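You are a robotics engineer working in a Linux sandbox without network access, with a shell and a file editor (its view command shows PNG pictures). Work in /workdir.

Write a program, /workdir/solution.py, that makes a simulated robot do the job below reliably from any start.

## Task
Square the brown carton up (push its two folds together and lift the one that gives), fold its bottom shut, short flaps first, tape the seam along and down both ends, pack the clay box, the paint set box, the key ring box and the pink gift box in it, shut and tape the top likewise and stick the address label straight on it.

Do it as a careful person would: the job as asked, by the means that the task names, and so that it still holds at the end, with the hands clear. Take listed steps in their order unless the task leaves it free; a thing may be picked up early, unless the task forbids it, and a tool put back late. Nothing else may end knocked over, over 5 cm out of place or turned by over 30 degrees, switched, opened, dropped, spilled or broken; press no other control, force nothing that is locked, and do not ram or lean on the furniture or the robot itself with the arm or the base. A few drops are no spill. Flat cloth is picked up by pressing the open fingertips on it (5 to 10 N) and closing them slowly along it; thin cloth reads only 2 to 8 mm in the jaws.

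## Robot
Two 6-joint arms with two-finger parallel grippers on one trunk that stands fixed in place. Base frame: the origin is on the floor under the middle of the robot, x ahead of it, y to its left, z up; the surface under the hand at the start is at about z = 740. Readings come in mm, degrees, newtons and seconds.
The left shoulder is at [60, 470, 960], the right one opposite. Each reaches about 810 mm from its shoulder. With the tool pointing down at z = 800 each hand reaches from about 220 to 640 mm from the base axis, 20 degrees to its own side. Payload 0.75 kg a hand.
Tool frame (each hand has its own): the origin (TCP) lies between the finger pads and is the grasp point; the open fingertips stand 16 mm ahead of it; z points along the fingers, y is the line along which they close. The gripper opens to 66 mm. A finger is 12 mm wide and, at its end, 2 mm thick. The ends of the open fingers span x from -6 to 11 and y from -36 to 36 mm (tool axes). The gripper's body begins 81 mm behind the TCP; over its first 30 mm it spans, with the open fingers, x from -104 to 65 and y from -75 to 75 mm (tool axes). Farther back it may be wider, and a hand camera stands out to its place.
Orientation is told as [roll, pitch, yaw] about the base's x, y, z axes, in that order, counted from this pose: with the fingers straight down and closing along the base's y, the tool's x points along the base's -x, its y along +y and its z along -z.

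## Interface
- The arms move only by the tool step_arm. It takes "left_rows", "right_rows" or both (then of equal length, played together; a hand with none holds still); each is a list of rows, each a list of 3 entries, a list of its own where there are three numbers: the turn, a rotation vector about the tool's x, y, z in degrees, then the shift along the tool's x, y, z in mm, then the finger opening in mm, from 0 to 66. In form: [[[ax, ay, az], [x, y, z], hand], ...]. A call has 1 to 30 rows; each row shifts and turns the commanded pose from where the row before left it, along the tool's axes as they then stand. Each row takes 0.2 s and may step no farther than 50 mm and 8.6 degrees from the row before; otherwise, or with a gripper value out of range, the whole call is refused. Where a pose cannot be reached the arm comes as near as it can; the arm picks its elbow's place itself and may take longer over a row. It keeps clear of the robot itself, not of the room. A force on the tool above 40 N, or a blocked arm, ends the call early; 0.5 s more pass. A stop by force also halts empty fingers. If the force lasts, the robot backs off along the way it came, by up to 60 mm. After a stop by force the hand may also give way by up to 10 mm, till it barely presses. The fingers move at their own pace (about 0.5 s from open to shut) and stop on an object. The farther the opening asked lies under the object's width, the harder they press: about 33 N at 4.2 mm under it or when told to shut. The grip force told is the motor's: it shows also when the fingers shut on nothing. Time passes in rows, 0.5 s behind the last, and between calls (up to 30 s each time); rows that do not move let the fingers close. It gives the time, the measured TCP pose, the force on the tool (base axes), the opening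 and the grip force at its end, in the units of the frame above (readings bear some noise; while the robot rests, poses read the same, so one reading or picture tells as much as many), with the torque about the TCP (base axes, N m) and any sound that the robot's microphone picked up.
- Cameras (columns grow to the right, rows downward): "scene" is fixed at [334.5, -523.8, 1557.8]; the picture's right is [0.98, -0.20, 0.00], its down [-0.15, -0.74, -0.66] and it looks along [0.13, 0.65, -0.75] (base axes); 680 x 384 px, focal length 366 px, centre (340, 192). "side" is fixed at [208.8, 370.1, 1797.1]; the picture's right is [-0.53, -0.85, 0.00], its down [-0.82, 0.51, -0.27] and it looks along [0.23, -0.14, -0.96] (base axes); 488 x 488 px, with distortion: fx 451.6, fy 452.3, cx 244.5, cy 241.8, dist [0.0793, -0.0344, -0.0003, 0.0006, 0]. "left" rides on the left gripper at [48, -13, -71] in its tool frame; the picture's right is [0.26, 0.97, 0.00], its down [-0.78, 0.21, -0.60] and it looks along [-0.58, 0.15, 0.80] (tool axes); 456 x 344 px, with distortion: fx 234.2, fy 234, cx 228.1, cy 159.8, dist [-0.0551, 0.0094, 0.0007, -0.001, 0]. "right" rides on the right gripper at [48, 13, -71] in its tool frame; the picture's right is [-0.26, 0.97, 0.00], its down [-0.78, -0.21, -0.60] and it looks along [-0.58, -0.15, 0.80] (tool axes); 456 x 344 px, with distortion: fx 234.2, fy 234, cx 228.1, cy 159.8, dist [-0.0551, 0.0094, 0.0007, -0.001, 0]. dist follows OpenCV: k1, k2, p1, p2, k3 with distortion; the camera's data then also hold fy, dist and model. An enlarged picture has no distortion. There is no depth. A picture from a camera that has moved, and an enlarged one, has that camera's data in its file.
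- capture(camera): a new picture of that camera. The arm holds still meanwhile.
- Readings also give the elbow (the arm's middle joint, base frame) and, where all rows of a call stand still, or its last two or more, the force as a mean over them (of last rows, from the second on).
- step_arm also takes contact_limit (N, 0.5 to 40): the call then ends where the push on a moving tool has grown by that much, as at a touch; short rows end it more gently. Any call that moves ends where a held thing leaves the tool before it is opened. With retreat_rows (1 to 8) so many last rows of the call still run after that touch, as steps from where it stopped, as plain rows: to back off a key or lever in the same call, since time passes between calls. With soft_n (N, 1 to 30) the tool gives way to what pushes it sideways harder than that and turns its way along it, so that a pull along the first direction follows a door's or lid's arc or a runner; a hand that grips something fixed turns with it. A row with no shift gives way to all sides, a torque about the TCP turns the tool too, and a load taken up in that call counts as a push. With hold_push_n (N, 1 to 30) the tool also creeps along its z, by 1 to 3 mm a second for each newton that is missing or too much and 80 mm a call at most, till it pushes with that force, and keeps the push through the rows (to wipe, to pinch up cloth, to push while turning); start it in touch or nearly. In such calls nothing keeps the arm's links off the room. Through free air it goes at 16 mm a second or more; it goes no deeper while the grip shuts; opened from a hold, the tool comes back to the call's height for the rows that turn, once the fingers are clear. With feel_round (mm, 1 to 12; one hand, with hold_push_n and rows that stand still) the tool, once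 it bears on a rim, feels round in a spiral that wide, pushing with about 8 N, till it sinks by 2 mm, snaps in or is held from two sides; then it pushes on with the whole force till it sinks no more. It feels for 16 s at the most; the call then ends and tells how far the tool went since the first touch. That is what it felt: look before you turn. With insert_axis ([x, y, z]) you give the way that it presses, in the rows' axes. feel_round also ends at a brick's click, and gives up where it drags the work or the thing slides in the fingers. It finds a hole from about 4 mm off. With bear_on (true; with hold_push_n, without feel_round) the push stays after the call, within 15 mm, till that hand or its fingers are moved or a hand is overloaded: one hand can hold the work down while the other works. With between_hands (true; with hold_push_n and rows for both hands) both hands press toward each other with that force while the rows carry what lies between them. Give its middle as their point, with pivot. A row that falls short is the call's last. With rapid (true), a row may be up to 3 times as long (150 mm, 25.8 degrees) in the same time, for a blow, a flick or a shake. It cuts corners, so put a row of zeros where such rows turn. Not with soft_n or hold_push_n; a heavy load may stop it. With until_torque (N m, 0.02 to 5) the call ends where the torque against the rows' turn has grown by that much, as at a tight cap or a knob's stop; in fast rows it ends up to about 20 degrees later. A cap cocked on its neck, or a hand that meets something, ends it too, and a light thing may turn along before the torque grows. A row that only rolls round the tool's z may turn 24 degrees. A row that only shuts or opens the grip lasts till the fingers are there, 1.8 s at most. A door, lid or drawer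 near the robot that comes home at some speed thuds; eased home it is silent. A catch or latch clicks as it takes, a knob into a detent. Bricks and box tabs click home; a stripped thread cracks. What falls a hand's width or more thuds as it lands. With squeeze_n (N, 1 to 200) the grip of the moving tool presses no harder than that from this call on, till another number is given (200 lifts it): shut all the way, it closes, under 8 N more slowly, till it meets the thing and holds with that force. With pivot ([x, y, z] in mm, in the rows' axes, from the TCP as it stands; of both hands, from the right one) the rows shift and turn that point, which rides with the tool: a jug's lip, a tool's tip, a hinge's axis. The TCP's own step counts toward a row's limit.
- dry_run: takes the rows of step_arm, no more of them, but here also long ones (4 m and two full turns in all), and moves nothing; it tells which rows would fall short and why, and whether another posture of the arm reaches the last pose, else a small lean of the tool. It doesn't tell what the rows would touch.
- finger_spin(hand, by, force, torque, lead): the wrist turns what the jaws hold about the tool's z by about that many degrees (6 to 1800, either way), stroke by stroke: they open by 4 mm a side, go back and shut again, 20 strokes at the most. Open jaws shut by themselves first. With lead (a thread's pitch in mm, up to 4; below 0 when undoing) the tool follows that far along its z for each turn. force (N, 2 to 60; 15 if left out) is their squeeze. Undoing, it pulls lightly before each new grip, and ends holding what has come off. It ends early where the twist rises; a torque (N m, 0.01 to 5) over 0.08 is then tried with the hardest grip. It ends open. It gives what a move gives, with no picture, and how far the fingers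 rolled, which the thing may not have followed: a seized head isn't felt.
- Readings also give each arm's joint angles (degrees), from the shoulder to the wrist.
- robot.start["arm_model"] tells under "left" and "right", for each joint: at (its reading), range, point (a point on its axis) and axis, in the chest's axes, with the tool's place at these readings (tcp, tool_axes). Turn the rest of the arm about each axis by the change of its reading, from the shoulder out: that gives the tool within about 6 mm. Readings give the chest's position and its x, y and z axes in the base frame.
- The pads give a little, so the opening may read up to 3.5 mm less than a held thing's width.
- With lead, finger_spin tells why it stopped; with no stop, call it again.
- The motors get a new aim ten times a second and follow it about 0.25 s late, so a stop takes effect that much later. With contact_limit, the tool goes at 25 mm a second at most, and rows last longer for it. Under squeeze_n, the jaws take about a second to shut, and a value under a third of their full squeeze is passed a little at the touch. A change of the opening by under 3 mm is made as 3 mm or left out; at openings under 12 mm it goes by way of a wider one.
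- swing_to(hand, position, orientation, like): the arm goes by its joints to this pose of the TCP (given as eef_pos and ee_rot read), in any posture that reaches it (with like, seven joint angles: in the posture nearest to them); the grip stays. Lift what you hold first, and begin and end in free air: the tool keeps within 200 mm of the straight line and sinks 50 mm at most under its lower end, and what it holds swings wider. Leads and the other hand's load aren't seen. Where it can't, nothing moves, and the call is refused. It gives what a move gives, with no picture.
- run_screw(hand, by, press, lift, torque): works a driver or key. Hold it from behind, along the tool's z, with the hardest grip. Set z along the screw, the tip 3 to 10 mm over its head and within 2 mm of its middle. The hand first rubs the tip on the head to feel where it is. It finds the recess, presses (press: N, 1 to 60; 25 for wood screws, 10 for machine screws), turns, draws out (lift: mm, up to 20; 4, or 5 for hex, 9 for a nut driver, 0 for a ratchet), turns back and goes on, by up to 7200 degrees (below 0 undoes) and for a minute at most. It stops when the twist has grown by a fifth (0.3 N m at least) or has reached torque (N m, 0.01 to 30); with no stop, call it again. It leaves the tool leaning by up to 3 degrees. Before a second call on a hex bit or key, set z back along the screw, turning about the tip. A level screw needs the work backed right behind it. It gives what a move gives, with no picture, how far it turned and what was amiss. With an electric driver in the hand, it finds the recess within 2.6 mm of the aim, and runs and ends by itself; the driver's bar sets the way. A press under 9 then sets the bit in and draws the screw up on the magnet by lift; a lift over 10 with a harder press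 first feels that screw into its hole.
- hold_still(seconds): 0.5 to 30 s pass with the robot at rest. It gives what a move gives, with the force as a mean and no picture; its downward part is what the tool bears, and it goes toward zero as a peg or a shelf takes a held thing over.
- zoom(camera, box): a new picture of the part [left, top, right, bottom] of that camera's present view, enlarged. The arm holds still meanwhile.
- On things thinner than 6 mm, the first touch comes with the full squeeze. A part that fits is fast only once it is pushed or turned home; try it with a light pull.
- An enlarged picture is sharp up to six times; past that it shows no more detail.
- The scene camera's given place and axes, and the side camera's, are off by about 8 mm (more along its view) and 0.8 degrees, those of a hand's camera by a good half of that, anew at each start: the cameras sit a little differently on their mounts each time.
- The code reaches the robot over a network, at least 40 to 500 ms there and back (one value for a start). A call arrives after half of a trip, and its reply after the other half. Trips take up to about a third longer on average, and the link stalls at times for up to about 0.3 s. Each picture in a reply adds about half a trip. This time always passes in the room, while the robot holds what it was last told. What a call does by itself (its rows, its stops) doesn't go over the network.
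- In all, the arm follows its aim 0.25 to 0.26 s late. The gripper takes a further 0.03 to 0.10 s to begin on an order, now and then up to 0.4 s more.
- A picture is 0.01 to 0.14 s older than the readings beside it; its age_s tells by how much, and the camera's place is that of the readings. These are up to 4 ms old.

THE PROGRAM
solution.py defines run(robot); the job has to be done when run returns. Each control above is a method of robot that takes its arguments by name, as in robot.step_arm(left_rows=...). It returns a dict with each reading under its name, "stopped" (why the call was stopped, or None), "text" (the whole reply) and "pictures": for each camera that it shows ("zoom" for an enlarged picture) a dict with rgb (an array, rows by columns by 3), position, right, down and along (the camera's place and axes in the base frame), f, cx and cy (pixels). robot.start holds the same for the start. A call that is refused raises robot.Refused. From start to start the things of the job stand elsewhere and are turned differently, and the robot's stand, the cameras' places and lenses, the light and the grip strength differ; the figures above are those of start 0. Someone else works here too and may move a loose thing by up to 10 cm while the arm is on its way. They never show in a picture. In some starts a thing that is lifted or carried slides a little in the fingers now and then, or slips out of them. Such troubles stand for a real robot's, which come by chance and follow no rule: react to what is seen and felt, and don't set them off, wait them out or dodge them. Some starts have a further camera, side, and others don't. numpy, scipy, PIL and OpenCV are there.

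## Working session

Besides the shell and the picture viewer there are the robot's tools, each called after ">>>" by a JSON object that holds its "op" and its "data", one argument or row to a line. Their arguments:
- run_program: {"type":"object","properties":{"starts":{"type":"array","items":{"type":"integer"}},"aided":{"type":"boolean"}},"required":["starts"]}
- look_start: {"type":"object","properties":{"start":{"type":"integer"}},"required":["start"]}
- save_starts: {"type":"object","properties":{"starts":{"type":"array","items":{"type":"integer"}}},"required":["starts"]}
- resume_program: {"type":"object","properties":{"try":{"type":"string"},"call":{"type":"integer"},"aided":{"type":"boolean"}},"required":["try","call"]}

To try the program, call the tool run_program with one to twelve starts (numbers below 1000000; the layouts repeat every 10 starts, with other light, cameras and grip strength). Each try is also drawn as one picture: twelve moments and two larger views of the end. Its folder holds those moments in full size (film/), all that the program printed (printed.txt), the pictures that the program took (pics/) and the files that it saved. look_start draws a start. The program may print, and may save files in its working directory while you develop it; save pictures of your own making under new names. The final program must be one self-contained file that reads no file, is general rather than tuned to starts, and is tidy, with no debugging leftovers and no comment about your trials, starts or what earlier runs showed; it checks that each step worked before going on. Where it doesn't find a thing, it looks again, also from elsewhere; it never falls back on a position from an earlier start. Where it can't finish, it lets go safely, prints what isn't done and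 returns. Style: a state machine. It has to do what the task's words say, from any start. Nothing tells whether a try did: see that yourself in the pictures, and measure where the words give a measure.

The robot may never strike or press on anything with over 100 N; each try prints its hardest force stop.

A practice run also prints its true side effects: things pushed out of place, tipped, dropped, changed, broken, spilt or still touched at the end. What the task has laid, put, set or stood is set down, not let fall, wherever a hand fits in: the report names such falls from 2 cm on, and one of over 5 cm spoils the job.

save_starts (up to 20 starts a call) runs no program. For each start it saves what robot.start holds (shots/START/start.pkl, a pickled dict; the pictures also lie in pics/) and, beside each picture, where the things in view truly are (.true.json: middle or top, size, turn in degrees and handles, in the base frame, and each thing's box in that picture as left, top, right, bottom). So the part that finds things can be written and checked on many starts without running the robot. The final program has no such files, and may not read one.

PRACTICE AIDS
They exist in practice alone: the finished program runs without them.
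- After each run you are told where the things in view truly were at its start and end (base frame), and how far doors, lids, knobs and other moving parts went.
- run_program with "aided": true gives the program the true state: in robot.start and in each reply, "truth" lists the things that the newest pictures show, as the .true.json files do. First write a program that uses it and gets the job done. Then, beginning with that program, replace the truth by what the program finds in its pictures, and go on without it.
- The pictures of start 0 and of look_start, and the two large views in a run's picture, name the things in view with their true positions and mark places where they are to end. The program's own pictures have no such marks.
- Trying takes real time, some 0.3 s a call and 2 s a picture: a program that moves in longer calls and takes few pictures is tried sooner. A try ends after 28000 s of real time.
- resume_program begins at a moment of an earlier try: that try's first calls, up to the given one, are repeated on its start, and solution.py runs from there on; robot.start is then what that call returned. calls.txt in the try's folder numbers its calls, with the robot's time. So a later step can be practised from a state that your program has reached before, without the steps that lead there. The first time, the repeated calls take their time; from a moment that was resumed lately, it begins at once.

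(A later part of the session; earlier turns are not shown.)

```bash
cd /workdir/dev/src; cat a_geo.py b_arm.py
```

```text
"""Square, shut, tape, pack and label a carton with two arms.

The job is a state machine (class Job). It stands on four layers: geometry, a controller for the soft arms,
a planner for moves through free air, and vision that fits the outlines of known shapes to the pictures.
Lengths are in mm, angles in degrees, forces in newtons; vectors are in the base frame unless said otherwise.
"""
import math
from typing import NamedTuple

import cv2
import numpy as np
from scipy.spatial.transform import Rotation

# ---------------------------------------------------------------------------------------------------- geometry

X, Y, Z = np.eye(3)
ZERO = np.zeros(3)
DOWN = np.diag([-1., 1., -1.])
TIP = np.array([0., 0., 16.])
norm = np.linalg.norm


def vec(*values):
    return np.array(values, float)


def sin(angle):
    return math.sin(math.radians(angle))


def cos(angle):
    return math.cos(math.radians(angle))


def unit(v):
    return v / norm(v)


def heading(v):
    return math.degrees(math.atan2(v[1], v[0]))


def wrapped(angle, period=360):
    return (angle + period / 2) % period - period / 2


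def from_rotvec(v):
    return cv2.Rodrigues(np.radians(np.asarray(v, float)))[0]


def rotvec(R):
    return np.degrees(Rotation.from_matrix(R).as_rotvec())


def rot(axis, angle):
    return from_rotvec(unit(axis) * angle)


def axes_zx(z, x):
    """Tool axes with z as given and x as near as may be to the given one."""
    z = unit(z)
    x = unit(x - z * (x @ z))
    return np.column_stack([x, np.cross(z, x), z])


def axes_zy(z, y):
    return axes_zx(z, np.cross(y, z))


def leaning(way, angle):
    """Direction of fingers that point down from a hand which leans toward `way`."""
    return -Z * cos(angle) - way * sin(angle)


class Pose(NamedTuple):
    """An aim for a hand. `jaw` and `push` (the force to press with) stay as they were if left out."""
    p: np.ndarray
    R: np.ndarray
    jaw: float = None
    push: np.ndarray = None

    def shifted(self, by):
        return self._replace(p=self.p + by)

    def having(self, **changes):
        return self._replace(**changes)


def placed(point, R, jaw=None, push=None, spot=TIP):
    """The pose that brings `spot` (tool frame) to `point`."""
    return Pose(point - R @ spot, R, jaw, push)


class Block:
    def __init__(self, centre, size, yaw=0.):
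        self.centre, self.half, self.R = np.asarray(centre, float), np.asarray(size, float) / 2, rot(Z, yaw)

    def distance(self, points):
        d = np.abs((points - self.centre) @ self.R) - self.half
        return norm(np.maximum(d, 0), axis=-1) + np.minimum(d.max(-1), 0)


class Trouble(Exception):
    """A step did not go as planned; the job looks again and may repeat it."""


class Stopped(Trouble):
    """The robot ended a move early."""


class Unreachable(Trouble):
    """No posture or no free way leads to a pose."""


# -------------------------------------------------------------------------------------------------- kinematics

SIDES = LEFT, RIGHT = 'left', 'right'
OTHER = {LEFT: RIGHT, RIGHT: LEFT}
MIRROR = {LEFT: -1., RIGHT: 1.}
SHOULDER = {LEFT: vec(60, 470, 960), RIGHT: vec(60, -470, 960)}
UPPER_ARM, FOREARM, HAND, BEND = 305.9, 300., 199.8, 11.31
LIMITS = np.array([[-175, 175], [-104, 70], [2, 178], [-175, 175], [-105, 126], [-175, 175]], float)
FLANGE = np.array([[0, 0, 1], [0, 1, 0], [-1, 0, 0]], float)


def chain(side, q):
    """The six joint axes, the elbow, the wrist and the tool's axes."""
    m = MIRROR[side]
    base = from_rotvec((0, 0, m * q[0]))
    elbow = SHOULDER[side] + base @ vec(sin(q[1] + BEND), 0, cos(q[1] + BEND)) * UPPER_ARM
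    fore = base @ from_rotvec((0, q[1] + q[2] - 90, 0))
    rolled = fore @ from_rotvec((m * q[3], 0, 0))
    R = rolled @ from_rotvec((0, q[4], 0)) @ from_rotvec((m * q[5], 0, 0)) @ FLANGE
    axes = np.array([m * Z, base[:, 1], base[:, 1], m * fore[:, 0], rolled[:, 1], m * R[:, 2]])
    return axes, elbow, elbow + fore[:, 0] * FOREARM, R


def forward(side, q):
    _, _, wrist, R = chain(side, q)
    return Pose(wrist + R[:, 2] * HAND, R)


def seated(side, pose, seat, back=False):
    """The pose as it comes out with the arm's base turned and shifted by six numbers, or the way back from that."""
    R, shoulder = from_rotvec(seat[:3]), SHOULDER[side]
    if back:
        return pose.having(p=shoulder + R.T @ (pose.p - shoulder - seat[3:]), R=R.T @ pose.R)
    return pose.having(p=shoulder + seat[3:] + R @ (pose.p - shoulder), R=R @ pose.R)


def inverse(side, pose):
    """The two elbow-up postures of a pose, the wrist bent either way; none if it is out of reach."""
    m = MIRROR[side]
    w = pose.p - pose.R[:, 2] * HAND - SHOULDER[side]
    d = norm(w)
    if not 60 < d < UPPER_ARM + FOREARM - .5:
        return []
    lift = math.degrees(math.acos((UPPER_ARM ** 2 + d ** 2 - FOREARM ** 2) / (2 * UPPER_ARM * d)))
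    knee = math.degrees(math.acos((UPPER_ARM ** 2 + FOREARM ** 2 - d ** 2) / (2 * UPPER_ARM * FOREARM)))
    q2, q3 = heading((w[2], norm(w[:2]))) - lift - BEND, 180 - knee + BEND
    M = (from_rotvec((0, 0, heading(w))) @ from_rotvec((0, q2 + q3 - 90, 0))).T @ pose.R @ FLANGE.T
    q5 = math.degrees(math.acos(min(1, max(-1, M[0, 0]))))
    return [vec(m * heading(w), q2, q3, m * heading((-g * M[2, 0], g * M[1, 0])), g * q5,
                m * heading((g * M[0, 2], g * M[0, 1]))) for g in (1, -1)]


def joint_margin(q):
    return np.minimum(q - LIMITS[:, 0], LIMITS[:, 1] - q).min()


def nearest(postures, q):
    return min(postures, key=lambda other: np.abs(other - q).sum())


# ----------------------------------------------------------------------------------------------------- control

SOFTNESS = vec(.75, .17, .11, .5, .4, 4.)  # degrees that a joint gives per N m
STICTION = vec(.08, .72, .28, .08, .14, .12)  # degrees that a moving joint trails its command
NO_LOAD, EMPTY = (0., ZERO), np.zeros((0, 4))


class Arm:
    """One arm in true coordinates. Its commands lead the aim by what weight, push and friction will take away."""

    def __init__(self, side, reply):
        self.side = side
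        self.offset = np.zeros(6)  # true joint angles less the readings
        self.seat = np.zeros(6)  # how far its base is turned and shifted
        self.load = NO_LOAD  # kg, and its centre in the tool frame
        self.spot = TIP  # where the push acts, tool frame
        self.held = EMPTY  # balls round what the hand carries, tool frame
        self.jaw = 66.
        self.read(reply)
        self.adopt()

    def read(self, reply):
        self.reading = np.delete(np.array(reply[self.side + '_joint angles'], float), 2)
        self.opening = reply[self.side + '_opening']

    @property
    def q(self):
        return self.reading + self.offset

    @property
    def pose(self):
        return self.at(self.q)

    def at(self, q):
        return seated(self.side, forward(self.side, q), self.seat)

    def point(self, spot):
        return self.pose.p + self.pose.R @ spot

    def adopt(self):
        """Take the place where the arm is for its aim; its command is then known only roughly."""
        self.posture, self.way, self.bias = self.q, np.zeros(6), np.zeros(6)
        self.aim = self.pose.having(jaw=self.jaw, push=ZERO)
        self.command, self.adrift = self.lead(), True

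    def torques(self):
        axes, elbow, wrist, R = chain(self.side, self.posture)
        shoulder, p = SHOULDER[self.side], wrist + R[:, 2] * HAND
        pivots = np.array([shoulder, shoulder, elbow, wrist, wrist, wrist])
        masses = ((.79, shoulder + (elbow - shoulder) * .67, 2), (.32, elbow + (wrist - elbow) * .35, 3),
                  (.41, elbow + (wrist - elbow) * .85, 4), (.665, wrist + R[:, 2] * 90.5, 6),
                  (self.load[0], p + R @ self.load[1], 6))
        torque = -(axes * np.cross(p + R @ self.spot - pivots, self.aim.push)).sum(1)
        for mass, centre, joints in masses:
            torque[:joints] += (axes * np.cross(centre - pivots, -Z * 9.81 * mass)).sum(1)[:joints]
        return torque / 1000

    def lead(self):
        q = self.posture - self.offset - SOFTNESS * self.torques() + STICTION * self.way + self.bias
        return forward(self.side, q)

    def pressing(self, way):
        """The force with which the hand presses in a level direction, told by how far the first joint gives."""
        lever = MIRROR[self.side] * np.cross(self.point(self.spot) - SHOULDER[self.side], way)[2] / 1000
        return self.aim.push @ way - (self.q - self.posture)[0] / SOFTNESS[0] / lever

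    def postures(self, pose, bent=None, margin=0):
        return [q for q in inverse(self.side, seated(self.side, pose, self.seat, back=True))
                if joint_margin(q - self.offset) > margin and (bent is None or q[4] * bent > 0)]

    def solve(self, pose, near=None):
        postures = self.postures(pose)
        if not postures:
            raise Unreachable(f'the {self.side} hand cannot reach {pose.p.round()}')
        return nearest(postures, self.posture if near is None else near)

    def check(self, path):
        q = self.posture
        for pose in path:
            q, before = self.solve(pose, q), q
            if np.abs(q - before).max() > 40:
                raise Unreachable(f'the {self.side} wrist would flip at {pose.p.round()}')

    def row(self, pose):
        """The step_arm row that moves the aim on to this pose."""
        q = self.solve(pose)
        self.way = np.clip(self.way + (q - self.posture) / .12, -1, 1)
        self.posture, self.aim, self.jaw = q, pose, pose.jaw
        old, new = self.command, self.lead()
        turn, shift = rotvec(old.R.T @ new.R), old.R.T @ (new.p - old.p)
        turn *= min(1, 8.5 / (norm(turn) + 1e-9))
        shift *= min(1, 49.5 / (norm(shift) + 1e-9))
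        self.command = Pose(old.p + old.R @ shift, old.R @ from_rotvec(turn))
        return [turn.round(4).tolist(), shift.round(3).tolist(), float(pose.jaw)]

    def line(self, poses, step, turn, start=None):
        """Poses, one a row, along straight lines through the given ones."""
        path, a = [], start or self.aim
        for b in poses:
            b = filled(b, a)
            path += between(a, b, rows_between(a, b, step, turn))
            a = b
        return path


def filled(pose, before):
    return pose.having(jaw=before.jaw if pose.jaw is None else pose.jaw,
                       push=before.push if pose.push is None else pose.push)


def rows_between(a, b, step, turn):
    return max(1, math.ceil(max(norm(b.p - a.p) / step, norm(rotvec(b.R @ a.R.T)) / turn, norm(b.push - a.push) / 5)))


def between(a, b, rows):
    v = rotvec(b.R @ a.R.T)
    return [Pose(a.p + (b.p - a.p) * k, from_rotvec(v * k) @ a.R, b.jaw, a.push + (b.push - a.push) * k)
            for k in np.arange(1, rows + 1) / rows]


class Arms:
    """Both arms, moved through the robot's calls."""

    def __init__(self, robot):
        self.robot = robot
        self.reply = robot.start
        self.arm = {side: Arm(side, robot.start) for side in SIDES}
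        self.left, self.right = self.arm[LEFT], self.arm[RIGHT]

    def call(self, name, **arguments):
        try:
            reply = getattr(self.robot, name)(**arguments)
        except self.robot.Refused as refusal:
            raise Unreachable(f'{name} was refused: {refusal}') from None
        if 'time_s' in reply:
            self.reply = reply
            for arm in self.arm.values():
                arm.read(reply)
            if reply['stopped'] or 'out of reach' in reply['text']:
                for arm in self.arm.values():
                    arm.adopt()
                raise Stopped(reply['stopped'] or 'out of reach')
        return reply

    def heard(self, sound):
        return any(sound in line.split('heard')[1] for line in self.reply['text'].split('\n') if 'heard' in line)

    def play(self, paths, **options):
        for side, path in paths.items():
            self.arm[side].check(path)
        count = max(map(len, paths.values()))
        for first in range(0, count, 30):
            rows = range(first, min(count, first + 30))
            self.call('step_arm', **options, **{side + '_rows': [self.arm[side].row(path[min(i, len(path) - 1)])
                                                                for i in rows] for side, path in paths.items()})

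    def move(self, side, *poses, step=20, turn=6, **options):
        self.play({side: self.arm[side].line(poses, step, turn)}, **options)

    def move_both(self, *pairs, step=20, turn=6, **options):
        """Both hands pass each pair of poses (left, right) at the same time."""
        paths, last = {LEFT: [], RIGHT: []}, (self.left.aim, self.right.aim)
        for pair in pairs:
            pair = [filled(b, a) for a, b in zip(last, pair)]
            rows = max(rows_between(a, b, step, turn) for a, b in zip(last, pair))
            for side, a, b in zip(SIDES, last, pair):
                paths[side] += between(a, b, rows)
            last = pair
        self.play(paths, **options)

    def shift(self, side, *shifts, **options):
        """Move on by each shift in turn, without pushing."""
        aim = self.arm[side].aim.having(push=ZERO)
        self.move(side, *[aim.shifted(total) for total in np.cumsum(shifts, 0)], **options)

    def grip(self, side, jaw, **options):
        self.play({side: [self.arm[side].aim.having(jaw=jaw)] * 3}, **options)

    def swing(self, side, q):
        """Go by the joints to a posture. This also tells the robot the whole command anew."""
        arm = self.arm[side]
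        arm.way, arm.bias = np.clip((q - arm.q) / 2, -1, 1), np.zeros(6)
        arm.posture, arm.aim = q, arm.at(q).having(jaw=arm.jaw, push=ZERO)
        arm.command = arm.lead()
        rpy = Rotation.from_matrix(arm.command.R @ DOWN).as_euler('xyz', degrees=True)
        try:
            self.call('swing_to', hand=side, position=arm.command.p.round(2).tolist(),
                      orientation=rpy.round(3).tolist(), like=np.insert(q - arm.offset, 2, 0).round(1).tolist())
        except Unreachable:
            arm.adopt()
            raise
        arm.adrift = False

    def settle(self, *sides, within=1.2):
        """Take up what is left between aim and reading while the hands are in free air."""
        for _ in range(3):
            astray = [self.arm[side] for side in sides if norm(self.arm[side].pose.p - self.arm[side].aim.p) > within]
            if not astray:
                return
            for arm in astray:
                error = arm.posture - arm.q
                off = np.abs(error) > vec(.08, .1, .1, .25, .25, .5)
                arm.bias[off] += .8 * error[off]
                arm.way[off] = np.sign(error[off])
            self.play({arm.side: [arm.aim] for arm in astray})
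```

```bash
cd /workdir/dev/src; cat c_plan.py d_see.py
```

```text
# ---------------------------------------------------------------------------------------------------- planning

TABLE = 740.
STAND = Block((0, 0, 435), (400, 1400, 800))
ROOM = [Block((1000, 0, TABLE - 40), (1600, 1600, 80)), STAND,
        Block((755, 350, 873), (230, 420, 270)), Block((500, 780, 1000), (2000, 260, 2000))]


def lattice(low, high, step=14):
    """Points on the edges of a block."""
    ticks = [np.linspace(a, b, int((b - a) / step) + 2) for a, b in zip(low, high)]
    points = np.stack(np.meshgrid(*ticks), -1).reshape(-1, 3)
    return points[((points == low) | (points == high)).sum(1) >= 2]


FINGER = np.array([(x, y, 16 - length) for length in (0, 8, 16, 26, 36, 48, 61, 74, 88) for k in [min(1, length / 62)]
                   for x in np.linspace(-6 - 20 * k, 6 + 28 * k, 3) for y in (0, 2 + 27 * k)])
PALM = np.vstack([lattice((-30, -76, -100), (22, 76, -72)), lattice((-104, -27, -135), (-30, 27, -88)),
                  lattice((38, -25, -87), (62, 25, -61)), lattice((-35, -35, -225), (38, 35, -100), 22)])


def fingers(jaw):
    return [(FINGER + Y * jaw / 2) * vec(1, sign, 1) for sign in (1, -1)]


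def clearance(pose, blocks, behind=0):
    """Least distance of the blocks from the hand, leaving out the first `behind` mm of the fingers."""
    points = np.vstack(fingers(pose.jaw) + [PALM])
    points = points[points[:, 2] <= 16 - behind] @ pose.R.T + pose.p
    return min(block.distance(points).min() for block in blocks)


def arm_balls(side, q, jaw, held):
    """Centres and radii of balls that wrap an arm and what it holds, and its wrist."""
    _, elbow, wrist, R = chain(side, q)
    hand = [(2 * k, sign * (jaw / 2 + 1 + 4.2 * k), 12 - 19 * k, 7 + 7.5 * k)
            for sign in (-1, 1) for k in (0, .5, 1, 1.7, 2.4, 3.2)]
    hand += [(-4, y, -88, 29) for y in (-56, -28, 0, 28, 56)] + [(0, 0, z, 44) for z in (-125, -165, -205)]
    hand += [(-80, 0, -112, 36), (-48, 0, -108, 33), (50, -10, -74, 22), (50, 10, -74, 22)]
    hand = np.vstack([hand, held])
    links = np.vstack([np.linspace(wrist, elbow, 8)[1:], np.linspace(elbow, SHOULDER[side], 7)[1:-1]])
    centres = np.vstack([(hand[:, :3] + Z * HAND) @ R.T + wrist, links])
    return centres, np.append(hand[:, 3], np.full(len(links), 42.)), wrist


class Space:
    """The joint space of one arm among blocks and the other arm."""

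    def __init__(self, arm, other, blocks, jaw):
        self.arm, self.jaw = arm, jaw
        self.other = arm_balls(other.side, other.posture, other.jaw, other.held)
        self.centres, self.turns, self.halves = (np.array([getattr(b, k) for b in blocks])
                                                 for k in ('centre', 'R', 'half'))

    def room(self, q):
        centres, radii, wrist = arm_balls(self.arm.side, q, self.jaw, self.arm.held)
        over_stand = wrist[0] < 265 and wrist[2] < 912
        if joint_margin(q - self.arm.offset) < 2 or not 20 < q[2] < 170 or abs(q[4]) < 12 or over_stand:
            return -1e3
        d = np.abs((centres - self.centres[:, None]) @ self.turns) - self.halves[:, None]
        d = norm(np.maximum(d, 0), axis=-1) + np.minimum(d.max(-1), 0)
        apart = norm(centres[:, None] - self.other[0], axis=-1) - self.other[1] - 10
        return min((d - radii).min(), (apart - radii[:, None]).min())

    def way(self, start, end, gap=22):
        """Postures from start to end with free straight moves between them, found by two random trees."""
        ends = [(q, self.room(q)) for q in (start, end)]

        def free(a, b):
            steps = np.linspace(a, b, 2 + int(np.abs(b - a) @ vec(10, 10, 7, 4, 4, 2) / 22))[1:]
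            return all(self.room(q) > min([gap] + [room - 2 + np.abs(q - e).max() * (.8 if room > -1e3 else 60)
                                                   for e, room in ends])
                       for k in (4, 2, 6, 0, 1, 3, 5, 7) for q in steps[k::8])

        def branch(tree, q):
            return min(tree, key=lambda way: np.abs(way[-1] - q).sum())

        if free(start, end):
            return [start, end]
        random, trees = np.random.default_rng(0), [[[start]], [[end]]]
        for i in range(1500):
            q = start + (end - start) * random.random() - vec(0, 12, 6, 0, 0, 0)
            q += random.normal(size=6) * vec(14, 18, 22, 16, 18, 16) * (1 + i / 300)
            mine = branch(trees[i % 2], q)
            q = mine[-1] + (q - mine[-1]) * min(1, (6 + 30 * random.random()) / np.abs(q - mine[-1]).max())
            if not free(mine[-1], q):
                continue
            trees[i % 2].append(mine + [q])
            theirs = branch(trees[1 - i % 2], q)
            if free(q, theirs[-1]):
                way = (mine + [q] + theirs[::-1])[::-1 if i % 2 else 1]
                kept = [0]
                while kept[-1] < len(way) - 1:
                    j = kept[-1]
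                    kept.append(next(k for k in range(len(way) - 1, j, -1) if k == j + 1 or free(way[j], way[k])))
                return [way[k] for k in kept]
        raise Unreachable(f'no free way for the {self.arm.side} arm')


def joint_path(arm, way, jaw, step=42, turn=7.5):
    """Poses, one a row, along straight lines in joint space."""
    path = []
    for a, b in zip(way, way[1:]):
        probes = [arm.at(q) for q in np.linspace(a, b, 9)]
        rows = 8 * max(max(norm(u.p - v.p) / step, norm(rotvec(u.R.T @ v.R)) / turn) for u, v in zip(probes, probes[1:]))
        rows = math.ceil(max(rows, np.abs(b - a).max() / 12, 1))
        path += [arm.at(q).having(jaw=jaw, push=ZERO) for q in np.linspace(a, b, rows + 1)[1:]]
    return path


# ------------------------------------------------------------------------------------------------------ vision
# A shape is an array of solids. A solid is a slanted block: a corner and the three edges that leave it.

CORNERS = np.array([[i, j, k] for i in (0, 1) for j in (0, 1) for k in (0, 1)], float)
EDGES = np.array([(a, b) for a in CORNERS for b in CORNERS if (b - a).sum() == 1 and (b >= a).all()])


def solid(low, high):
    return np.vstack([low, np.diag(np.subtract(high, low))]).astype(float)


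def posed(shape, origin, R):
    shape = np.asarray(shape) @ R.T
    shape[:, 0] += origin
    return shape


def points_of(shape, which, where):
    return shape[which, 0] + np.einsum('nk,nkd->nd', where, shape[which, 1:])


def struck(shape, eye, points):
    """Whether the ray from the eye through each point meets the shape."""
    inverses = np.linalg.inv(shape[:, 1:])
    start = np.einsum('sd,sdk->sk', eye - shape[:, 0], inverses)[:, None]
    along = (points - eye) @ inverses + 1e-12
    a, b = -start / along, (1 - start) / along
    near, far = np.minimum(a, b).max(2), np.maximum(a, b).min(2)
    return ((near < far) & (far > 0)).any(0)


def outline(shape, eye, step):
    """Points of the shape's outline as seen from the eye: solid, place in it, outward direction."""
    which, where, along = [], [], []
    for i, block in enumerate(shape):
        for a, b in EDGES:
            edge = (b - a) @ block[1:]
            count = int(norm(edge) / step)
            if count:
                which.append(np.full(count, i))
                where.append(a + np.outer((np.arange(count) + .5) / count, b - a))
                along.append(np.tile(edge, (count, 1)))
    which, where = np.concatenate(which), np.vstack(where)
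    points = points_of(shape, which, where)
    out = np.cross(np.vstack(along), points - eye)
    out /= norm(out, axis=1)[:, None] + 1e-9
    ahead, behind = (struck(shape, eye, points + out * .3 * sign) | struck(shape, eye, points + out * 4 * sign)
                     for sign in (1, -1))
    rim = ahead != behind
    return which[rim], where[rim], np.where(ahead[:, None], -out, out)[rim]


def ramp(value, low, high):
    return np.clip((value - low) / (high - low), 0, 1)


class View:
    """A picture with its camera's place, and its colours balanced on what is grey in it."""

    def __init__(self, camera, picture):
        self.camera = camera
        self.focus = vec(picture['f'], picture.get('fy', picture['f']))
        self.centre = vec(picture['cx'], picture['cy'])
        self.lens = picture.get('dist')
        u, _, v = np.linalg.svd(np.column_stack([picture[k] for k in ('right', 'down', 'along')]))
        self.told = self.pose = Pose(np.array(picture['position'], float), u @ v)
        rgb = cv2.GaussianBlur(picture['rgb'].astype(np.float32), (0, 0), .7) + 1
        sample = rgb[::4, ::4].reshape(-1, 3)
        share = sample / sample.sum(1, keepdims=True)
        grey = (np.ptp(share, axis=1) < .085) & (sample.mean(1) > 60) & (sample.max(1) < 245)
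        if grey.mean() > .05:
            rgb /= 3 * np.median(share[grey], 0).astype(np.float32)
        self.light = rgb.mean(2)
        self.red, self.green, self.blue = np.moveaxis(rgb / (3 * self.light[..., None]), 2, 0)
        self.blind = np.zeros(self.light.shape, np.uint8)
        self.ground = np.median(sample.mean(1)[sample.mean(1) > 60])
        self.inks = {}

    def project(self, points, pose=None):
        pose = pose or self.pose
        v = (points - pose.p) @ pose.R
        xy = v[..., :2] / np.maximum(v[..., 2:], 1)
        if self.lens is not None:
            k1, k2, p1, p2, k3 = self.lens
            r2 = np.minimum((xy ** 2).sum(-1, keepdims=True), 3)
            skew = 2 * (xy[..., :1] * p2 + xy[..., 1:] * p1)
            xy = xy * (1 + r2 * (k1 + r2 * (k2 + r2 * k3)) + skew) + r2 * vec(p2, p1)
        return xy * self.focus + self.centre

    def on_plane(self, pixels, z):
        """Where the rays through these pixels come to the height z."""
        K = np.array([[self.focus[0], 0, self.centre[0]], [0, self.focus[1], self.centre[1]], [0, 0, 1]])
        xy = cv2.undistortPoints(np.asarray(pixels, float).reshape(-1, 1, 2), K, self.lens).reshape(-1, 2)
        rays = np.column_stack([xy, np.ones(len(xy))]) @ self.pose.R.T
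        return self.pose.p + rays * ((z - self.pose.p[2]) / np.minimum(rays[:, 2:], -1e-6))

    def cover(self, points):
        """Blind the part of the picture behind the hull of these points."""
        points = points[(points - self.pose.p) @ self.pose.R[:, 2] > 8]
        if len(points) > 2:
            cv2.fillConvexPoly(self.blind, cv2.convexHull(np.clip(self.project(points), -4e3, 4e3).astype(np.int32)), 1)

    def ink(self, colour):
        """How well each pixel has the colour, from 0 to 1; not a number where that cannot be told."""
        if colour not in self.inks:
            self.inks[colour] = np.where(self.blind, np.nan, colour(self)).astype(np.float32)
        return self.inks[colour]

    def sample(self, colour, pixels):
        flat = (pixels - .5).astype(np.float32).reshape(len(pixels), -1, 2)
        ink = cv2.remap(self.ink(colour), flat[..., 0], flat[..., 1], cv2.INTER_LINEAR, borderValue=np.nan)
        return ink.reshape(pixels.shape[:-1])

    def edges(self, shape, colour, reach, step):
        """For the outline's points: the colour's nearest border within `reach` mm across the outline."""
        which, where, out = outline(shape, self.pose.p, step)
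        points = points_of(shape, which, where)
        pixels = self.project(points)
        across = self.project(points + out) - pixels
        scale = norm(across, axis=1) + 1e-9
        across /= scale[:, None]
        pace = max(.5, reach * np.median(scale) / 40) if len(points) else 1
        span = int(max(reach * np.median(scale), 2.5) / pace) if len(points) else 1
        offsets = np.arange(-span - 6, span + 7) * pace
        seen = np.isfinite(self.sample(colour, pixels[:, None] + offsets[[span, span + 12], None] * across[:, None])).all(1)
        ink = self.sample(colour, pixels[:, None] + offsets[:, None] * across[:, None])
        drop = np.nan_to_num((ink[:, 3:-9] - ink[:, 9:-3]) * (ink[:, 12:] < .45) * (ink[:, :-12] > .4))
        offsets = offsets[6:-6]
        best = (drop * np.exp(-.5 * (offsets / offsets[-1]) ** 2)).argmax(1)
        peak = drop[np.arange(len(drop)), best]
        weights = np.maximum(drop - .5 * peak[:, None], 0) * (np.abs(np.arange(len(offsets)) - best[:, None]) < 6)
        borders = pixels + across * ((weights @ offsets) / (weights.sum(1) + 1e-9))[:, None]
        found = peak > .3
        return Edges(which[found], where[found], borders[found], (across / scale[:, None])[found], (seen | found).sum())


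class Edges(NamedTuple):
    which: np.ndarray
    where: np.ndarray
    pixels: np.ndarray
    across: np.ndarray  # mm outward for a pixel to the right and one down
    expected: int


class Fit(NamedTuple):
    x: np.ndarray
    doubt: np.ndarray  # how far off each number may be
    share: float  # of the outline in view, the part that lies on a border of the colour
    count: int  # the number of outline points in that part


def kraft(view):
    warm = view.red - view.blue
    return np.where((view.light < 52) & (warm < .1), np.nan, ramp(warm, .02, .14))


def search(views, model, starts, colour, reach, pace):
    """The best of the starts, each shifted in its first two numbers (x, y) over a grid."""
    ticks = np.arange(-int(reach / pace), int(reach / pace) + 1) * pace
    shifts = np.stack(np.meshgrid(ticks, ticks, [0.]), -1).reshape(-1, 1, 3)
    best = (-np.inf, None)
    for x in starts:
        shape, score = model(x), 0
        for view in views:
            which, where, out = outline(shape, view.pose.p, 2 * pace)
            points = points_of(shape, which, where) + shifts
            inside, outside = (view.sample(colour, view.project(points + out * sign * pace)) for sign in (-1, 1))
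            score = score + np.nansum(inside - .5, 1) + np.nansum(.5 - outside, 1) + np.nansum(inside * (1 - outside), 1)
        i = int(np.argmax(score))
        if score[i] > best[0]:
            best = (score[i], x + np.append(shifts[i, 0, :2], np.zeros(len(x) - 2)))
    return best[1]


def fit(views, model, x, spread, colour, reaches=(16, 9, 5, 3, 3), step=7, cameras=None, marks=None):
    """Lay the outline of model(x) on the colour's borders in all views, starting from x, which may be off by spread.

    With cameras(x), x moves the cameras too; marks() then gives further misses to make small."""
    x, spread = np.array(x, float), np.array(spread, float)
    likely = x.copy()
    cameras = cameras or (lambda _: [view.pose for view in views])

    def misses(x):
        shape = model(x)
        return np.concatenate([((view.project(points_of(shape, e.which, e.where), pose) - e.pixels) * e.across).sum(1)
                               for view, pose, e in zip(views, cameras(x), edges)] + ([marks()] if marks else []))

    for reach in reaches:
        for view, pose in zip(views, cameras(x)):
            view.pose = pose
        edges = [view.edges(model(x), colour, reach, step) for view in views]
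        miss, noise = misses(x), max(.6, reach / 5)
        slopes = np.column_stack([(misses(x + h) - miss) / 1e-3 for h in np.diag(spread * 1e-3)])
        change, pull = np.zeros(len(x)), (likely - x) / spread
        for loose in (4, 2, 1, 1, 1):
            weights = 1 / (1 + ((miss + slopes @ change) / (noise * loose)) ** 2) ** 1.5 / (3 * noise) ** 2
            normal = slopes.T @ (slopes * weights[:, None]) + np.eye(len(x))
            change = np.linalg.solve(normal, pull - slopes.T @ (weights * miss))
        x += change * spread
    for view, pose in zip(views, cameras(x)):
        view.pose = pose
    count = int((np.abs(misses(x)[:sum(len(e.which) for e in edges)]) < 2).sum())
    doubt = np.sqrt(np.diag(np.linalg.inv(normal))) * spread
    return Fit(x, doubt, count / max(1, sum(e.expected for e in edges)), count)


# ------------------------------------------------------------------------------------------ the things' shapes

LENGTH, WIDTH, CARD, FLAP = 220., 150., 3.5, 75.  # the carton inside, its card, its flaps
HINGES = (47., 50.5)  # of the short and the long flaps, from the middle of the walls


def tube(skew, upper=(0, 0, 0, 0), lower=(0, 0, 0, 0)):
    """The carton round the middle of its front wall, with x toward its left end, y out of that wall, z along the tube.

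    `skew` is 90 when it is square; the flaps (left, back, right, front) are folded inward by the angles given."""
    side = WIDTH * vec(-cos(skew), -sin(skew), 0)
    corners = [X * LENGTH / 2, X * LENGTH / 2 + side, side - X * LENGTH / 2, -X * LENGTH / 2]
    shape = []
    for i, corner in enumerate(corners):
        run, hinge = corners[(i + 1) % 4] - corner, HINGES[i % 2]
        along = unit(run)
        out = vec(-along[1], along[0], 0)
        shape.append((corner - Z * hinge, run, Z * 2 * hinge, out * CARD))
        for up, fold in ((Z, upper[i]), (-Z, lower[i])):
            face = (out * cos(fold) + up * sin(fold)) * CARD
            shape.append((corner + along * 3 + up * hinge + (out * CARD - face) / 2, run - along * 6,
                          (up * cos(fold) - out * sin(fold)) * FLAP, face))
    return np.array(shape)


LYING, UPTURNED, UPRIGHT = 'lying', 'upturned', 'upright'
WAIST = {UPTURNED: TABLE + 126, UPRIGHT: TABLE + 52.5}


class Carton:
    """Where the carton is and how it is folded.

    x, y: the middle of its plan or, while it lies, of the wall that it lies on. t points along its length to the left
    end, w across it to the back. The flaps are the upper ones (left, back, right, front), folded inward."""

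    def __init__(self, stance, x, y, heading, skew=90., *flaps):
        self.stance, self.heading, self.skew, self.flaps = stance, heading, skew, flaps or (0, 0, 0, 0)
        self.numbers = vec(x, y, heading, skew, *self.flaps)
        self.centre, self.t, self.w = vec(x, y, 0), rot(Z, heading) @ X, rot(Z, heading) @ -Y
        if stance != LYING:
            self.short_hinge, self.long_hinge = (WAIST[stance] + hinge for hinge in HINGES)
            self.top = self.long_hinge + 2

    def point(self, s, w, z):
        return self.centre + self.t * s + self.w * w + Z * z

    def folded(self, *flaps, skew=90.):
        return Carton(self.stance, *self.numbers[:3], skew, *flaps)

    def toward(self, other, share):
        return Carton(self.stance, *(self.numbers + (other.numbers - self.numbers) * share))

    @property
    def shape(self):
        if self.stance == LYING:
            return posed(tube(self.skew), self.point(0, 0, TABLE + CARD), np.column_stack([self.t, -Z, -self.w]))
        origin = self.point(WIDTH / 2 * cos(self.skew), -WIDTH / 2 * sin(self.skew), WAIST[self.stance])
        return posed(tube(self.skew, self.flaps, [90 * (self.stance == UPRIGHT)] * 4), origin, rot(Z, self.heading))

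    @property
    def block(self):
        return bounds(self.shape, self.heading)


def bounds(shape, yaw):
    """The upright block round a shape, down to the table."""
    corners = (shape[:, :1] + CORNERS @ shape[:, 1:]).reshape(-1, 3) @ rot(Z, yaw)
    low, high = np.append(corners[:, :2].min(0), TABLE), corners.max(0)
    return Block(rot(Z, yaw) @ (low + high) / 2, high - low, yaw)


def lying_carton(x):
    return Carton(LYING, *x).shape


def green_over(view):
    return view.green - (view.red + view.blue) / 2


def blue(view):
    return ramp(view.blue - view.red, .03, .11)


def green(view):
    return ramp(green_over(view), .025, .07)


def pink(view):
    warm = view.red - view.blue
    return ramp(-green_over(view) - .2 * warm, .015, .04) * ramp(warm, 0, .04)


def red(view):
    return ramp(view.red - view.green - .6 * (view.green - view.blue), .12, .26)


def white(view):
    return ramp(view.light / view.ground, 1.2, 1.6) * ramp(-np.abs(green_over(view)), -.05, -.03) * (1 - blue(view))


def white_and_orange(view):
    warm = view.red - view.blue
    return np.maximum(white(view), ramp(-green_over(view), .01, .035) * ramp(warm, .17, .22) * (1 - pink(view)))


def disc(centre, radius):
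    bar = [solid((-radius, -.2 * radius, -1), (radius, .2 * radius, 0))]
    return np.vstack([posed(bar, centre, rot(Z, angle)) for angle in np.arange(0, 180, 22.5)])


def box(size):
    return np.array([solid(vec(*size) * vec(-.5, -.5, 0), vec(*size) * vec(.5, .5, 1))])


class Kind(NamedTuple):
    """A thing that lies flat: its shape in its colour, the height of its origin, and the headings it may have."""
    shape: np.ndarray
    colour: object
    height: float
    headings: range

    def at(self, x):
        """x: the origin's x and y, the heading, the origin's height."""
        return posed(self.shape, vec(x[0], x[1], x[3]), rot(Z, x[2]))


CLAY, PAINT, KEYS, GIFT = 'clay box', 'paint set box', 'key ring box', 'pink gift box'
LABEL, GUN, BOARD = 'address label', 'tape gun', 'board'
SIZES = {CLAY: (100, 50, 32), PAINT: (105, 40, 28), KEYS: (62, 44, 24), GIFT: (50, 50, 36), LABEL: (114, 76, .5)}
KINDS = {name: Kind(box(SIZES[name]), colour, TABLE + 9, range(0, 180, 12))
         for name, colour in ((PAINT, blue), (KEYS, green), (GIFT, pink))}
KINDS[CLAY] = Kind(np.array([solid((-50, -25, 31), (50, 25, 32))]), white_and_orange, TABLE + 9, range(0, 180, 12))
KINDS[BOARD] = Kind(box((330, 200, 9)), kraft, TABLE, range(0, 180, 6))
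KINDS[LABEL] = Kind(box(SIZES[LABEL]), white, TABLE + 75, range(-60, 61, 10))
# The gun's frame: the origin in the handle where it is gripped, x toward the roller, y toward the roll.
KINDS[GUN] = Kind(np.vstack([[solid((-100, -11, -13.5), (25, 10, 13.5))], disc(vec(85.5, 26, 25), 37)]),
                  red, TABLE + 29, range(-60, 61, 6))


def locate(views, name, near, reach):
    """Find a thing within reach of a point."""
    kind = KINDS[name]
    x = search(views, kind.at, [vec(*near[:2], a, kind.height) for a in kind.headings], kind.colour, reach, 7)
    return fit(views, kind.at, x, (15, 15, 12, 3), kind.colour, (12, 8, 5, 3, 3), step=5)


def room_taken(name, x):
    """The block that a thing takes up; the label's includes its feeder."""
    whole = {LABEL: [solid((-57, -60, 0), (86, 60, 1))], GUN: [solid((-101, -46, 0), (206, 80, 29))]}
    return bounds(posed(whole.get(name, KINDS[name].shape), vec(x[0], x[1], x[3]), rot(Z, x[2])), x[2])
```

```bash
cd /workdir/dev/src; cat e_rig.py f_hands.py
```

```text
# --------------------------------------------------------------------------------------- the robot as a whole

PARKED = {side: Pose(vec(330, -MIRROR[side] * 440, 1060), DOWN, 66) for side in SIDES}
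GATES = {1: vec(28, 0, 84, 30, 15, -30), -1: vec(28, 0, 104, -20, -15, 20)}
TIP_CORNERS = np.array([(8, 32.4, 16), (8, -32.4, 16)])


def nudged(pose, error):
    """The pose turned and shifted along its own axes by six numbers."""
    return Pose(pose.p + pose.R @ error[3:], pose.R @ from_rotvec(error[:3]))


class Rig(Arms):
    """The arms with their cameras and with what they know to be in the way."""

    def __init__(self, robot):
        super().__init__(robot)
        start = robot.start
        self.fixed = {name: View(name, picture) for name, picture in start['pictures'].items() if name not in SIDES}
        self.camera_error = {name: np.zeros(6) for name in start['pictures']}
        self.mount = {}
        for side in SIDES:
            R = Rotation.from_euler('xyz', start[side + '_ee_rot'], degrees=True).as_matrix() @ DOWN
            camera = View(side, start['pictures'][side]).told
            self.mount[side] = Pose(R.T @ (camera.p - start[side + '_eef_pos']), R.T @ camera.R)
        self.obstacles = {}

    def blocks(self, but=()):
        return ROOM + [block for name, block in self.obstacles.items() if name not in but]

    def space(self, side, jaw):
        return Space(self.arm[side], self.arm[OTHER[side]], self.blocks(), jaw)

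    def go_posture(self, side, q, jaw=None, step=42, turn=7.5):
        """Go through free air to a posture with the wrist bent as it is now."""
        arm = self.arm[side]
        jaw = arm.jaw if jaw is None else jaw
        for tries_left in (2, 1, 0):
            try:
                if arm.adrift:
                    self.swing(side, arm.posture)
                way = self.space(side, max(jaw, arm.jaw)).way(arm.posture, q)
                return self.play({side: joint_path(arm, way, jaw, step, turn)})
            except Stopped:
                if not tries_left:
                    raise
                step, turn = step / 2, turn / 1.5

    def bend_wrist(self, side, bent, **pace):
        """Have the wrist bent down (1) or up (-1). It swings through its stretched posture high over the table."""
        if self.arm[side].posture[4] * bent < 0:
            self.go_posture(side, GATES[-bent], **pace)
            self.swing(side, GATES[bent])

    def go(self, side, pose, bent=1):
        postures = self.arm[side].postures(pose, bent, margin=2)
        if not postures:
            raise Unreachable(f'the {side} hand cannot reach {pose.p.round()}')
        self.bend_wrist(side, bent)
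        self.go_posture(side, postures[0], pose.jaw)

    def camera_pose(self, view):
        """Where the view's camera truly was."""
        pose = view.told
        if view.camera in SIDES:
            arm, mount = self.arm[view.camera], self.mount[view.camera]
            tool = arm.at(view.reading + arm.offset)
            pose = Pose(tool.p + tool.R @ mount.p, tool.R @ mount.R)
        return nudged(pose, self.camera_error[view.camera])

    def prepared(self, view):
        """The view with its camera put right and the robot's own parts blinded out."""
        if view.camera in SIDES:
            arm, mount = self.arm[view.camera], self.mount[view.camera]
            R = view.told.R @ mount.R.T
            view.reading = nearest(inverse(arm.side, Pose(view.told.p - R @ mount.p, R)) or [arm.reading], arm.reading)
        view.pose = self.camera_pose(view)
        for arm in self.arm.values():
            pose = arm.pose
            halo = vec(1, 1, 1) * (2 * CORNERS - 1)[:, None] * (1.5 if arm.side == view.camera else 4)
            for finger in fingers(arm.opening):
                view.cover((finger + halo).reshape(-1, 3) @ pose.R.T + pose.p)
            if arm.side != view.camera:
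                centres, radii, _ = arm_balls(arm.side, arm.q, arm.opening, EMPTY)
                ring = np.array([view.pose.R @ vec(cos(a), sin(a), 0) for a in range(0, 360, 30)])
                for centre, radius in zip(centres[12:], radii[12:]):
                    view.cover(centre + ring * (radius + 3))
        return view

    def picture(self, camera):
        return self.prepared(View(camera, self.call('capture', camera=camera)['pictures'][camera]))

    def close_ups(self, point, size):
        """Enlarged pictures of the fixed cameras round a point, from those that have it in view."""
        views = []
        for name, whole in self.fixed.items():
            pose = self.camera_pose(whole)
            middle, corner = whole.project(point, pose), whole.light.shape[::-1]
            half = whole.focus[0] * size / 2 / norm(point - pose.p)
            if (middle > 0).all() and (middle < corner).all():
                box = np.concatenate([np.maximum(middle - half, 0), np.minimum(middle + half, corner)])
                reply = self.call('zoom', camera=name, box=[int(v) for v in box])
                views.append(self.prepared(View(name, reply['pictures']['zoom'])))
        return views

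    def viewpoint(self, side, point, bearing, slope, spin, distance):
        """The pose whose camera sees the point from this bearing and slope, a little above its picture's middle."""
        gaze = -(rot(Z, bearing) @ vec(cos(slope), 0, sin(slope)))
        camera = axes_zy(gaze, rot(Z, bearing) @ -X + Z * 1e-3) @ rot(Z, spin) @ rot(X, -13)
        R = camera @ self.mount[side].R.T
        return Pose(point - gaze * distance - R @ self.mount[side].p, R, 66)

    def look(self, side, point, bearing, slope, distance):
        """A picture of the point by the hand's camera, from as near the given side as the arm can get; or none."""
        arm, space = self.arm[side], self.space(side, 66)
        for turned in (0, 20, -20, 45, -45):
            poses = [self.viewpoint(side, point, bearing + turned, slope, spin, distance) for spin in range(-180, 180, 15)]
            postures = [q for pose in poses for q in arm.postures(pose, 1, 10) if q[2] > 45 and space.room(q) > 25]
            if postures:
                self.bend_wrist(side, 1)
                self.go_posture(side, nearest(postures, arm.postures(PARKED[side], 1)[0]), 66)
                return [self.picture(side)]
        return []

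    def park(self, *sides):
        for side in sides:
            self.go(side, PARKED[side])

    def fingertips(self, side, views):
        """Pixels of the open fingertips' corners. The fingers are what stays dark in all of a hand's pictures."""
        bright = cv2.resize(np.max([view.light for view in views], 0), None, fx=4, fy=4, interpolation=cv2.INTER_CUBIC)
        pixels = []
        for corner in TIP_CORNERS:
            tip, root = views[0].project(np.array([corner, corner * vec(0, 1.4, -1.2)]), self.mount[side])
            window = np.mgrid[-130:130, -130:130].reshape(2, -1).T + (tip * 4).astype(int)
            light = bright[window[:, 1], window[:, 0]]
            dark = (window[light < np.percentile(light, 5) + 28] + .5) / 4
            ahead = dark @ unit(tip - root)
            pixels.append(dark[ahead > ahead.max() - .5].mean(0))
        return np.array(pixels)

    def fit_errors(self, views, carton):
        """Fit the errors of the arms and the cameras, together with the place of the flat carton."""
        own = {side: [view for view in views if view.camera == side] for side in SIDES}
        tips = {side: self.fingertips(side, own[side]) for side in SIDES}

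        def cameras(x):
            self.left.offset, self.left.seat, self.right.offset, self.right.seat, *errors = x[3:].reshape(-1, 6)
            self.camera_error = dict(zip(self.camera_error, errors))
            return [self.camera_pose(view) for view in views]

        def marks():
            misses = [own[side][0].project(TIP_CORNERS, nudged(self.mount[side], self.camera_error[side])) - tips[side]
                      for side in SIDES]
            return np.tile(np.ravel(misses) * .4, 30)

        spread = np.concatenate([(30, 30, 3)] + [(1, 1, 1, 2.5, 2.5, 3), (.4, .4, .01, 5, 4, 3)] * 2 + [
            (.35, .35, .35, 4, 4, 5) if name in SIDES else (.8, .8, .8, 8, 8, 12) for name in self.camera_error])
        result = fit(views, lambda x: lying_carton((*x[:3], 2)), np.append(carton[:3], np.zeros(len(spread) - 3)),
                     spread, kraft, (45, 35, 25, 16, 10, 6, 4, 3), cameras=cameras, marks=marks)
        for arm in self.arm.values():
            arm.adopt()
        return result


# ------------------------------------------------------------------------------ where the hands go on the carton

CHISEL_EDGES = vec(0, -2, 16), vec(0, -33, 16)


def raised(side, pose, height, lean=15):
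    """The pose with its fingertips higher, leaning toward the shoulder to stay in reach."""
    tip = pose.p + pose.R @ TIP
    return placed(tip + Z * height, rot(np.cross(Z, SHOULDER[side] - tip), lean) @ pose.R, pose.jaw, ZERO)


def pressers(carton, push, lift=0, came_from=None):
    """Both hands' open fingertips on the flat carton; they lean into the way that they have come."""
    R, poses = rot(Z, carton.heading - 90) @ DOWN, []
    for s in (30, -180):
        way = carton.point(s, 0, 0) - (came_from or carton).point(s, 0, 0)
        poses.append(placed(carton.point(s, 0, TABLE + 9 + lift), R, 66, way * 3 / max(norm(way), 8) - Z * push))
    return poses


def chisels(carton, angle, aside, off=0., lifts=(0., 0.), effort=1.):
    """The left fingers, shut, at the fold on the table; one right finger in the notch of the fold that rises."""
    def by_angle(angles, values):
        return np.interp(angle, angles, values)

    square = rot(Z, carton.heading - 90)
    along = carton.t * by_angle((20, 35, 60, 90, 104, 115), (17, 9, 6, 2.5, 2, 0)) * effort
    down = Z * by_angle((15, 35, 60, 90, 130), (0, 3, 9, 14, 12)) * effort
    notch = carton.point(-LENGTH / 2 - WIDTH * cos(angle) - 1.5 * sin(angle) - off, aside,
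                         TABLE + CARD + WIDTH * sin(angle) + lifts[1])
    return (placed(carton.point(LENGTH / 2 + off, aside, TABLE + 2.5 + lifts[0]),
                   square @ rot(X, -by_angle((65, 100), (28, 41))) @ DOWN, 0, -along, spot=CHISEL_EDGES[0]),
            placed(notch, square @ rot(X, by_angle((8, 45, 90), (15, 40, 45))) @ DOWN, 66, along - down,
                   spot=CHISEL_EDGES[1]))


def opening_path(flat, goal, aside, angles, lifts=(0., 0.)):
    """The chisels at each angle, while the carton is taken from where it lay to the goal."""
    start = max(22, flat.skew)
    return [chisels(flat.toward(goal, ramp(angle, start, start + 38)), angle, aside, 0, lifts) for angle in angles]


def on_flap(hinge, out, angle, radius, off):
    """A point `off` outside a flap that is folded inward by the angle; `out` is its wall's outward direction."""
    return hinge + out * (off * cos(angle) - radius * sin(angle)) + Z * (radius * cos(angle) + off * sin(angle))


def end_holders(carton, skew, jaw):
    """Both hands round the short flaps, their tips on the end walls, which they turn to the skew."""
    R = rot(Z, skew - 90) @ axes_zx(leaning(-carton.w, 13), -carton.w)
    return [placed(carton.point(end * (LENGTH + CARD) / 2, 0, carton.short_hinge - 6), R, jaw) for end in (1, -1)]


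def straddlers(carton, inside, depth, jaw=66):
    """Both hands astride the end walls, their middles `inside` them and their tips `depth` under the hinges."""
    R = axes_zx(leaning(-carton.w, 13 if carton.flaps[3] > -30 else 20), -carton.w)
    return [placed(carton.point(end * (LENGTH / 2 - inside), 18, carton.short_hinge - depth), R, jaw) for end in (1, -1)]


def folders(carton, angle, radius=50, off=0, push=0):
    """Both hands' shut fingertips on the long flaps."""
    lean = np.interp(angle, (0, 90), (29, 42))
    poses = []
    for side in (1, -1):
        out = carton.w * side
        R = axes_zy(leaning(carton.t * side, 25) * cos(lean) - out * sin(lean), carton.w)
        point = on_flap(carton.point(-15, 76.75 * side, carton.long_hinge), out, angle, radius, off + 5.5)
        poses.append(placed(point, R, 0, -push * (out * cos(angle) + Z * sin(angle))))
    return poses


def seam_holder(carton, aside, height, push=0):
    """The open left hand with a fingertip on each long flap."""
    return placed(carton.point(42, aside, carton.top + height), axes_zx(leaning(carton.t, 35), carton.t), 66, -Z * push)



def top_holder(carton, height, push=0):
    """The shut left fingers on the middle of the taped carton, from behind, clear of the gun."""
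    way = rot(Z, -66) @ carton.t
    return placed(carton.point(-5, 15, carton.top + height), axes_zx(leaning(way, 42), way), 0, -Z * push)


def flippers(carton, z, turn, pitch, off=0, push=0):
    """The shut left fingers as a pivot on the back wall; the open right ones on the front wall turn the carton."""
    w = carton.w
    R = rot(w, turn - 160) @ axes_zx(w, -Z)
    return (placed(carton.point(0, 82.5 + off, z), axes_zx(-w - .75 * carton.t - .6 * Z, -Z), 0, -w * push),
            placed(carton.point(0, -78.5 - off - 6 * sin(pitch), z), R @ rot(Y, -pitch * np.sign(R[2, 0])), 66, w * push))


def spreaders(carton, angle, radius=52, push=0):
    """Both hands' open fingertips on the inside of the long flaps."""
    return [placed(on_flap(carton.point(0, 75 * side, carton.long_hinge), out, angle, radius, -7),
                   axes_zx(leaning(out, np.interp(angle, (-60, 0), (30, 22))), -carton.w), 66,
                   push * (out * cos(angle) + Z * sin(angle)))
            for side in (1, -1) for out in [carton.w * side]]


# ------------------------------------------------------------------------------------- the tape gun and the label

ROLLER, NIP = vec(194, -33.5, 0), vec(0, 0, 8)  # in the gun's frame; where its handle lies between the pads
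GUN_BALLS = np.array([(194, -28, 0, 36), (159, -18, 0, 38), (84, 25, 0, 66), (14, 0, 0, 30), (-86, 0, 0, 24)], float)
GUN_MASS, GUN_CENTRE = .66, vec(74, 16.5, -3)
GUN_UP = vec(5, 10, 80, 84, 60, -95)  # a posture on the way to the gates in which the gun keeps hanging


class Grasp(NamedTuple):
    """How the gun sits in the hand: turned about the pads' axis, slid along and into the jaws, and prising them open."""
    slant: float = 86.
    slid: float = 0.
    deep: float = -15.
    give: float = 0.

    @property
    def gun(self):
        R = rot(Y, self.slant) @ np.column_stack([Z, -Y, X]) @ rot(Z, self.give)
        return Pose(NIP - R @ vec(self.slid, 0, self.deep), R)

    def point(self, in_gun):
        return self.gun.p + in_gun @ self.gun.R.T

    def hand(self, roller, R, push=ZERO):
        """The hand's pose for the gun's roller at a point, with the gun's axes R."""
        return placed(roller, R @ self.gun.R.T, 0, push, spot=self.point(ROLLER))


def propping(place, yaw, grasp, lift):
    """The gun is too long to be lifted level, so it is reared up with its roller on the table until it hangs."""
    stages = np.array([(0, 0, yaw, 0, 0), (16, -3, -21, -21, -30), (37, 16, -24, -37, -35), (53, 41, -32, -51, -33),
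                       (73, 62, -33, -65, -36)])
    start, path = vec(*place[:2], TABLE) + rot(Z, yaw) @ ROLLER, []
    for stage in np.linspace(0, 4, 21):
        pitch, roll, turn, dx, dy = (np.interp(stage, range(5), column) for column in stages.T)
        R = rot(Z, turn) @ rot(Y, pitch) @ rot(X, roll)
        lowest = np.append(-12.5 * unit(R[2, :2] - (1e-3, 0)), -29)
        path.append(grasp.hand(start + vec(dx, dy, lift * min(1, 3 * stage) - R[2] @ lowest), R))
    return path


def taping(carton, grasp, s, height, lean, push=ZERO, yaw=0, roll=0):
    """The roller in line with the seam, `height` over the top; the gun leans toward the left end."""
    R = rot(carton.t, roll) @ rot(Z, yaw) @ axes_zx(-carton.w, leaning(carton.t, lean))
    return grasp.hand(carton.point(s, 0, carton.top + height), R, push)


def label_holder(edge, heading, slope, jaw):
    """The right fingers round the end of a label that leaves its edge with this heading and slopes down."""
    R = rot(Z, heading) @ rot(Y, slope)
    return placed(edge + R @ vec(11, -8, 0), axes_zy(R @ rot(Z, 30) @ X, R @ Z), jaw)
```

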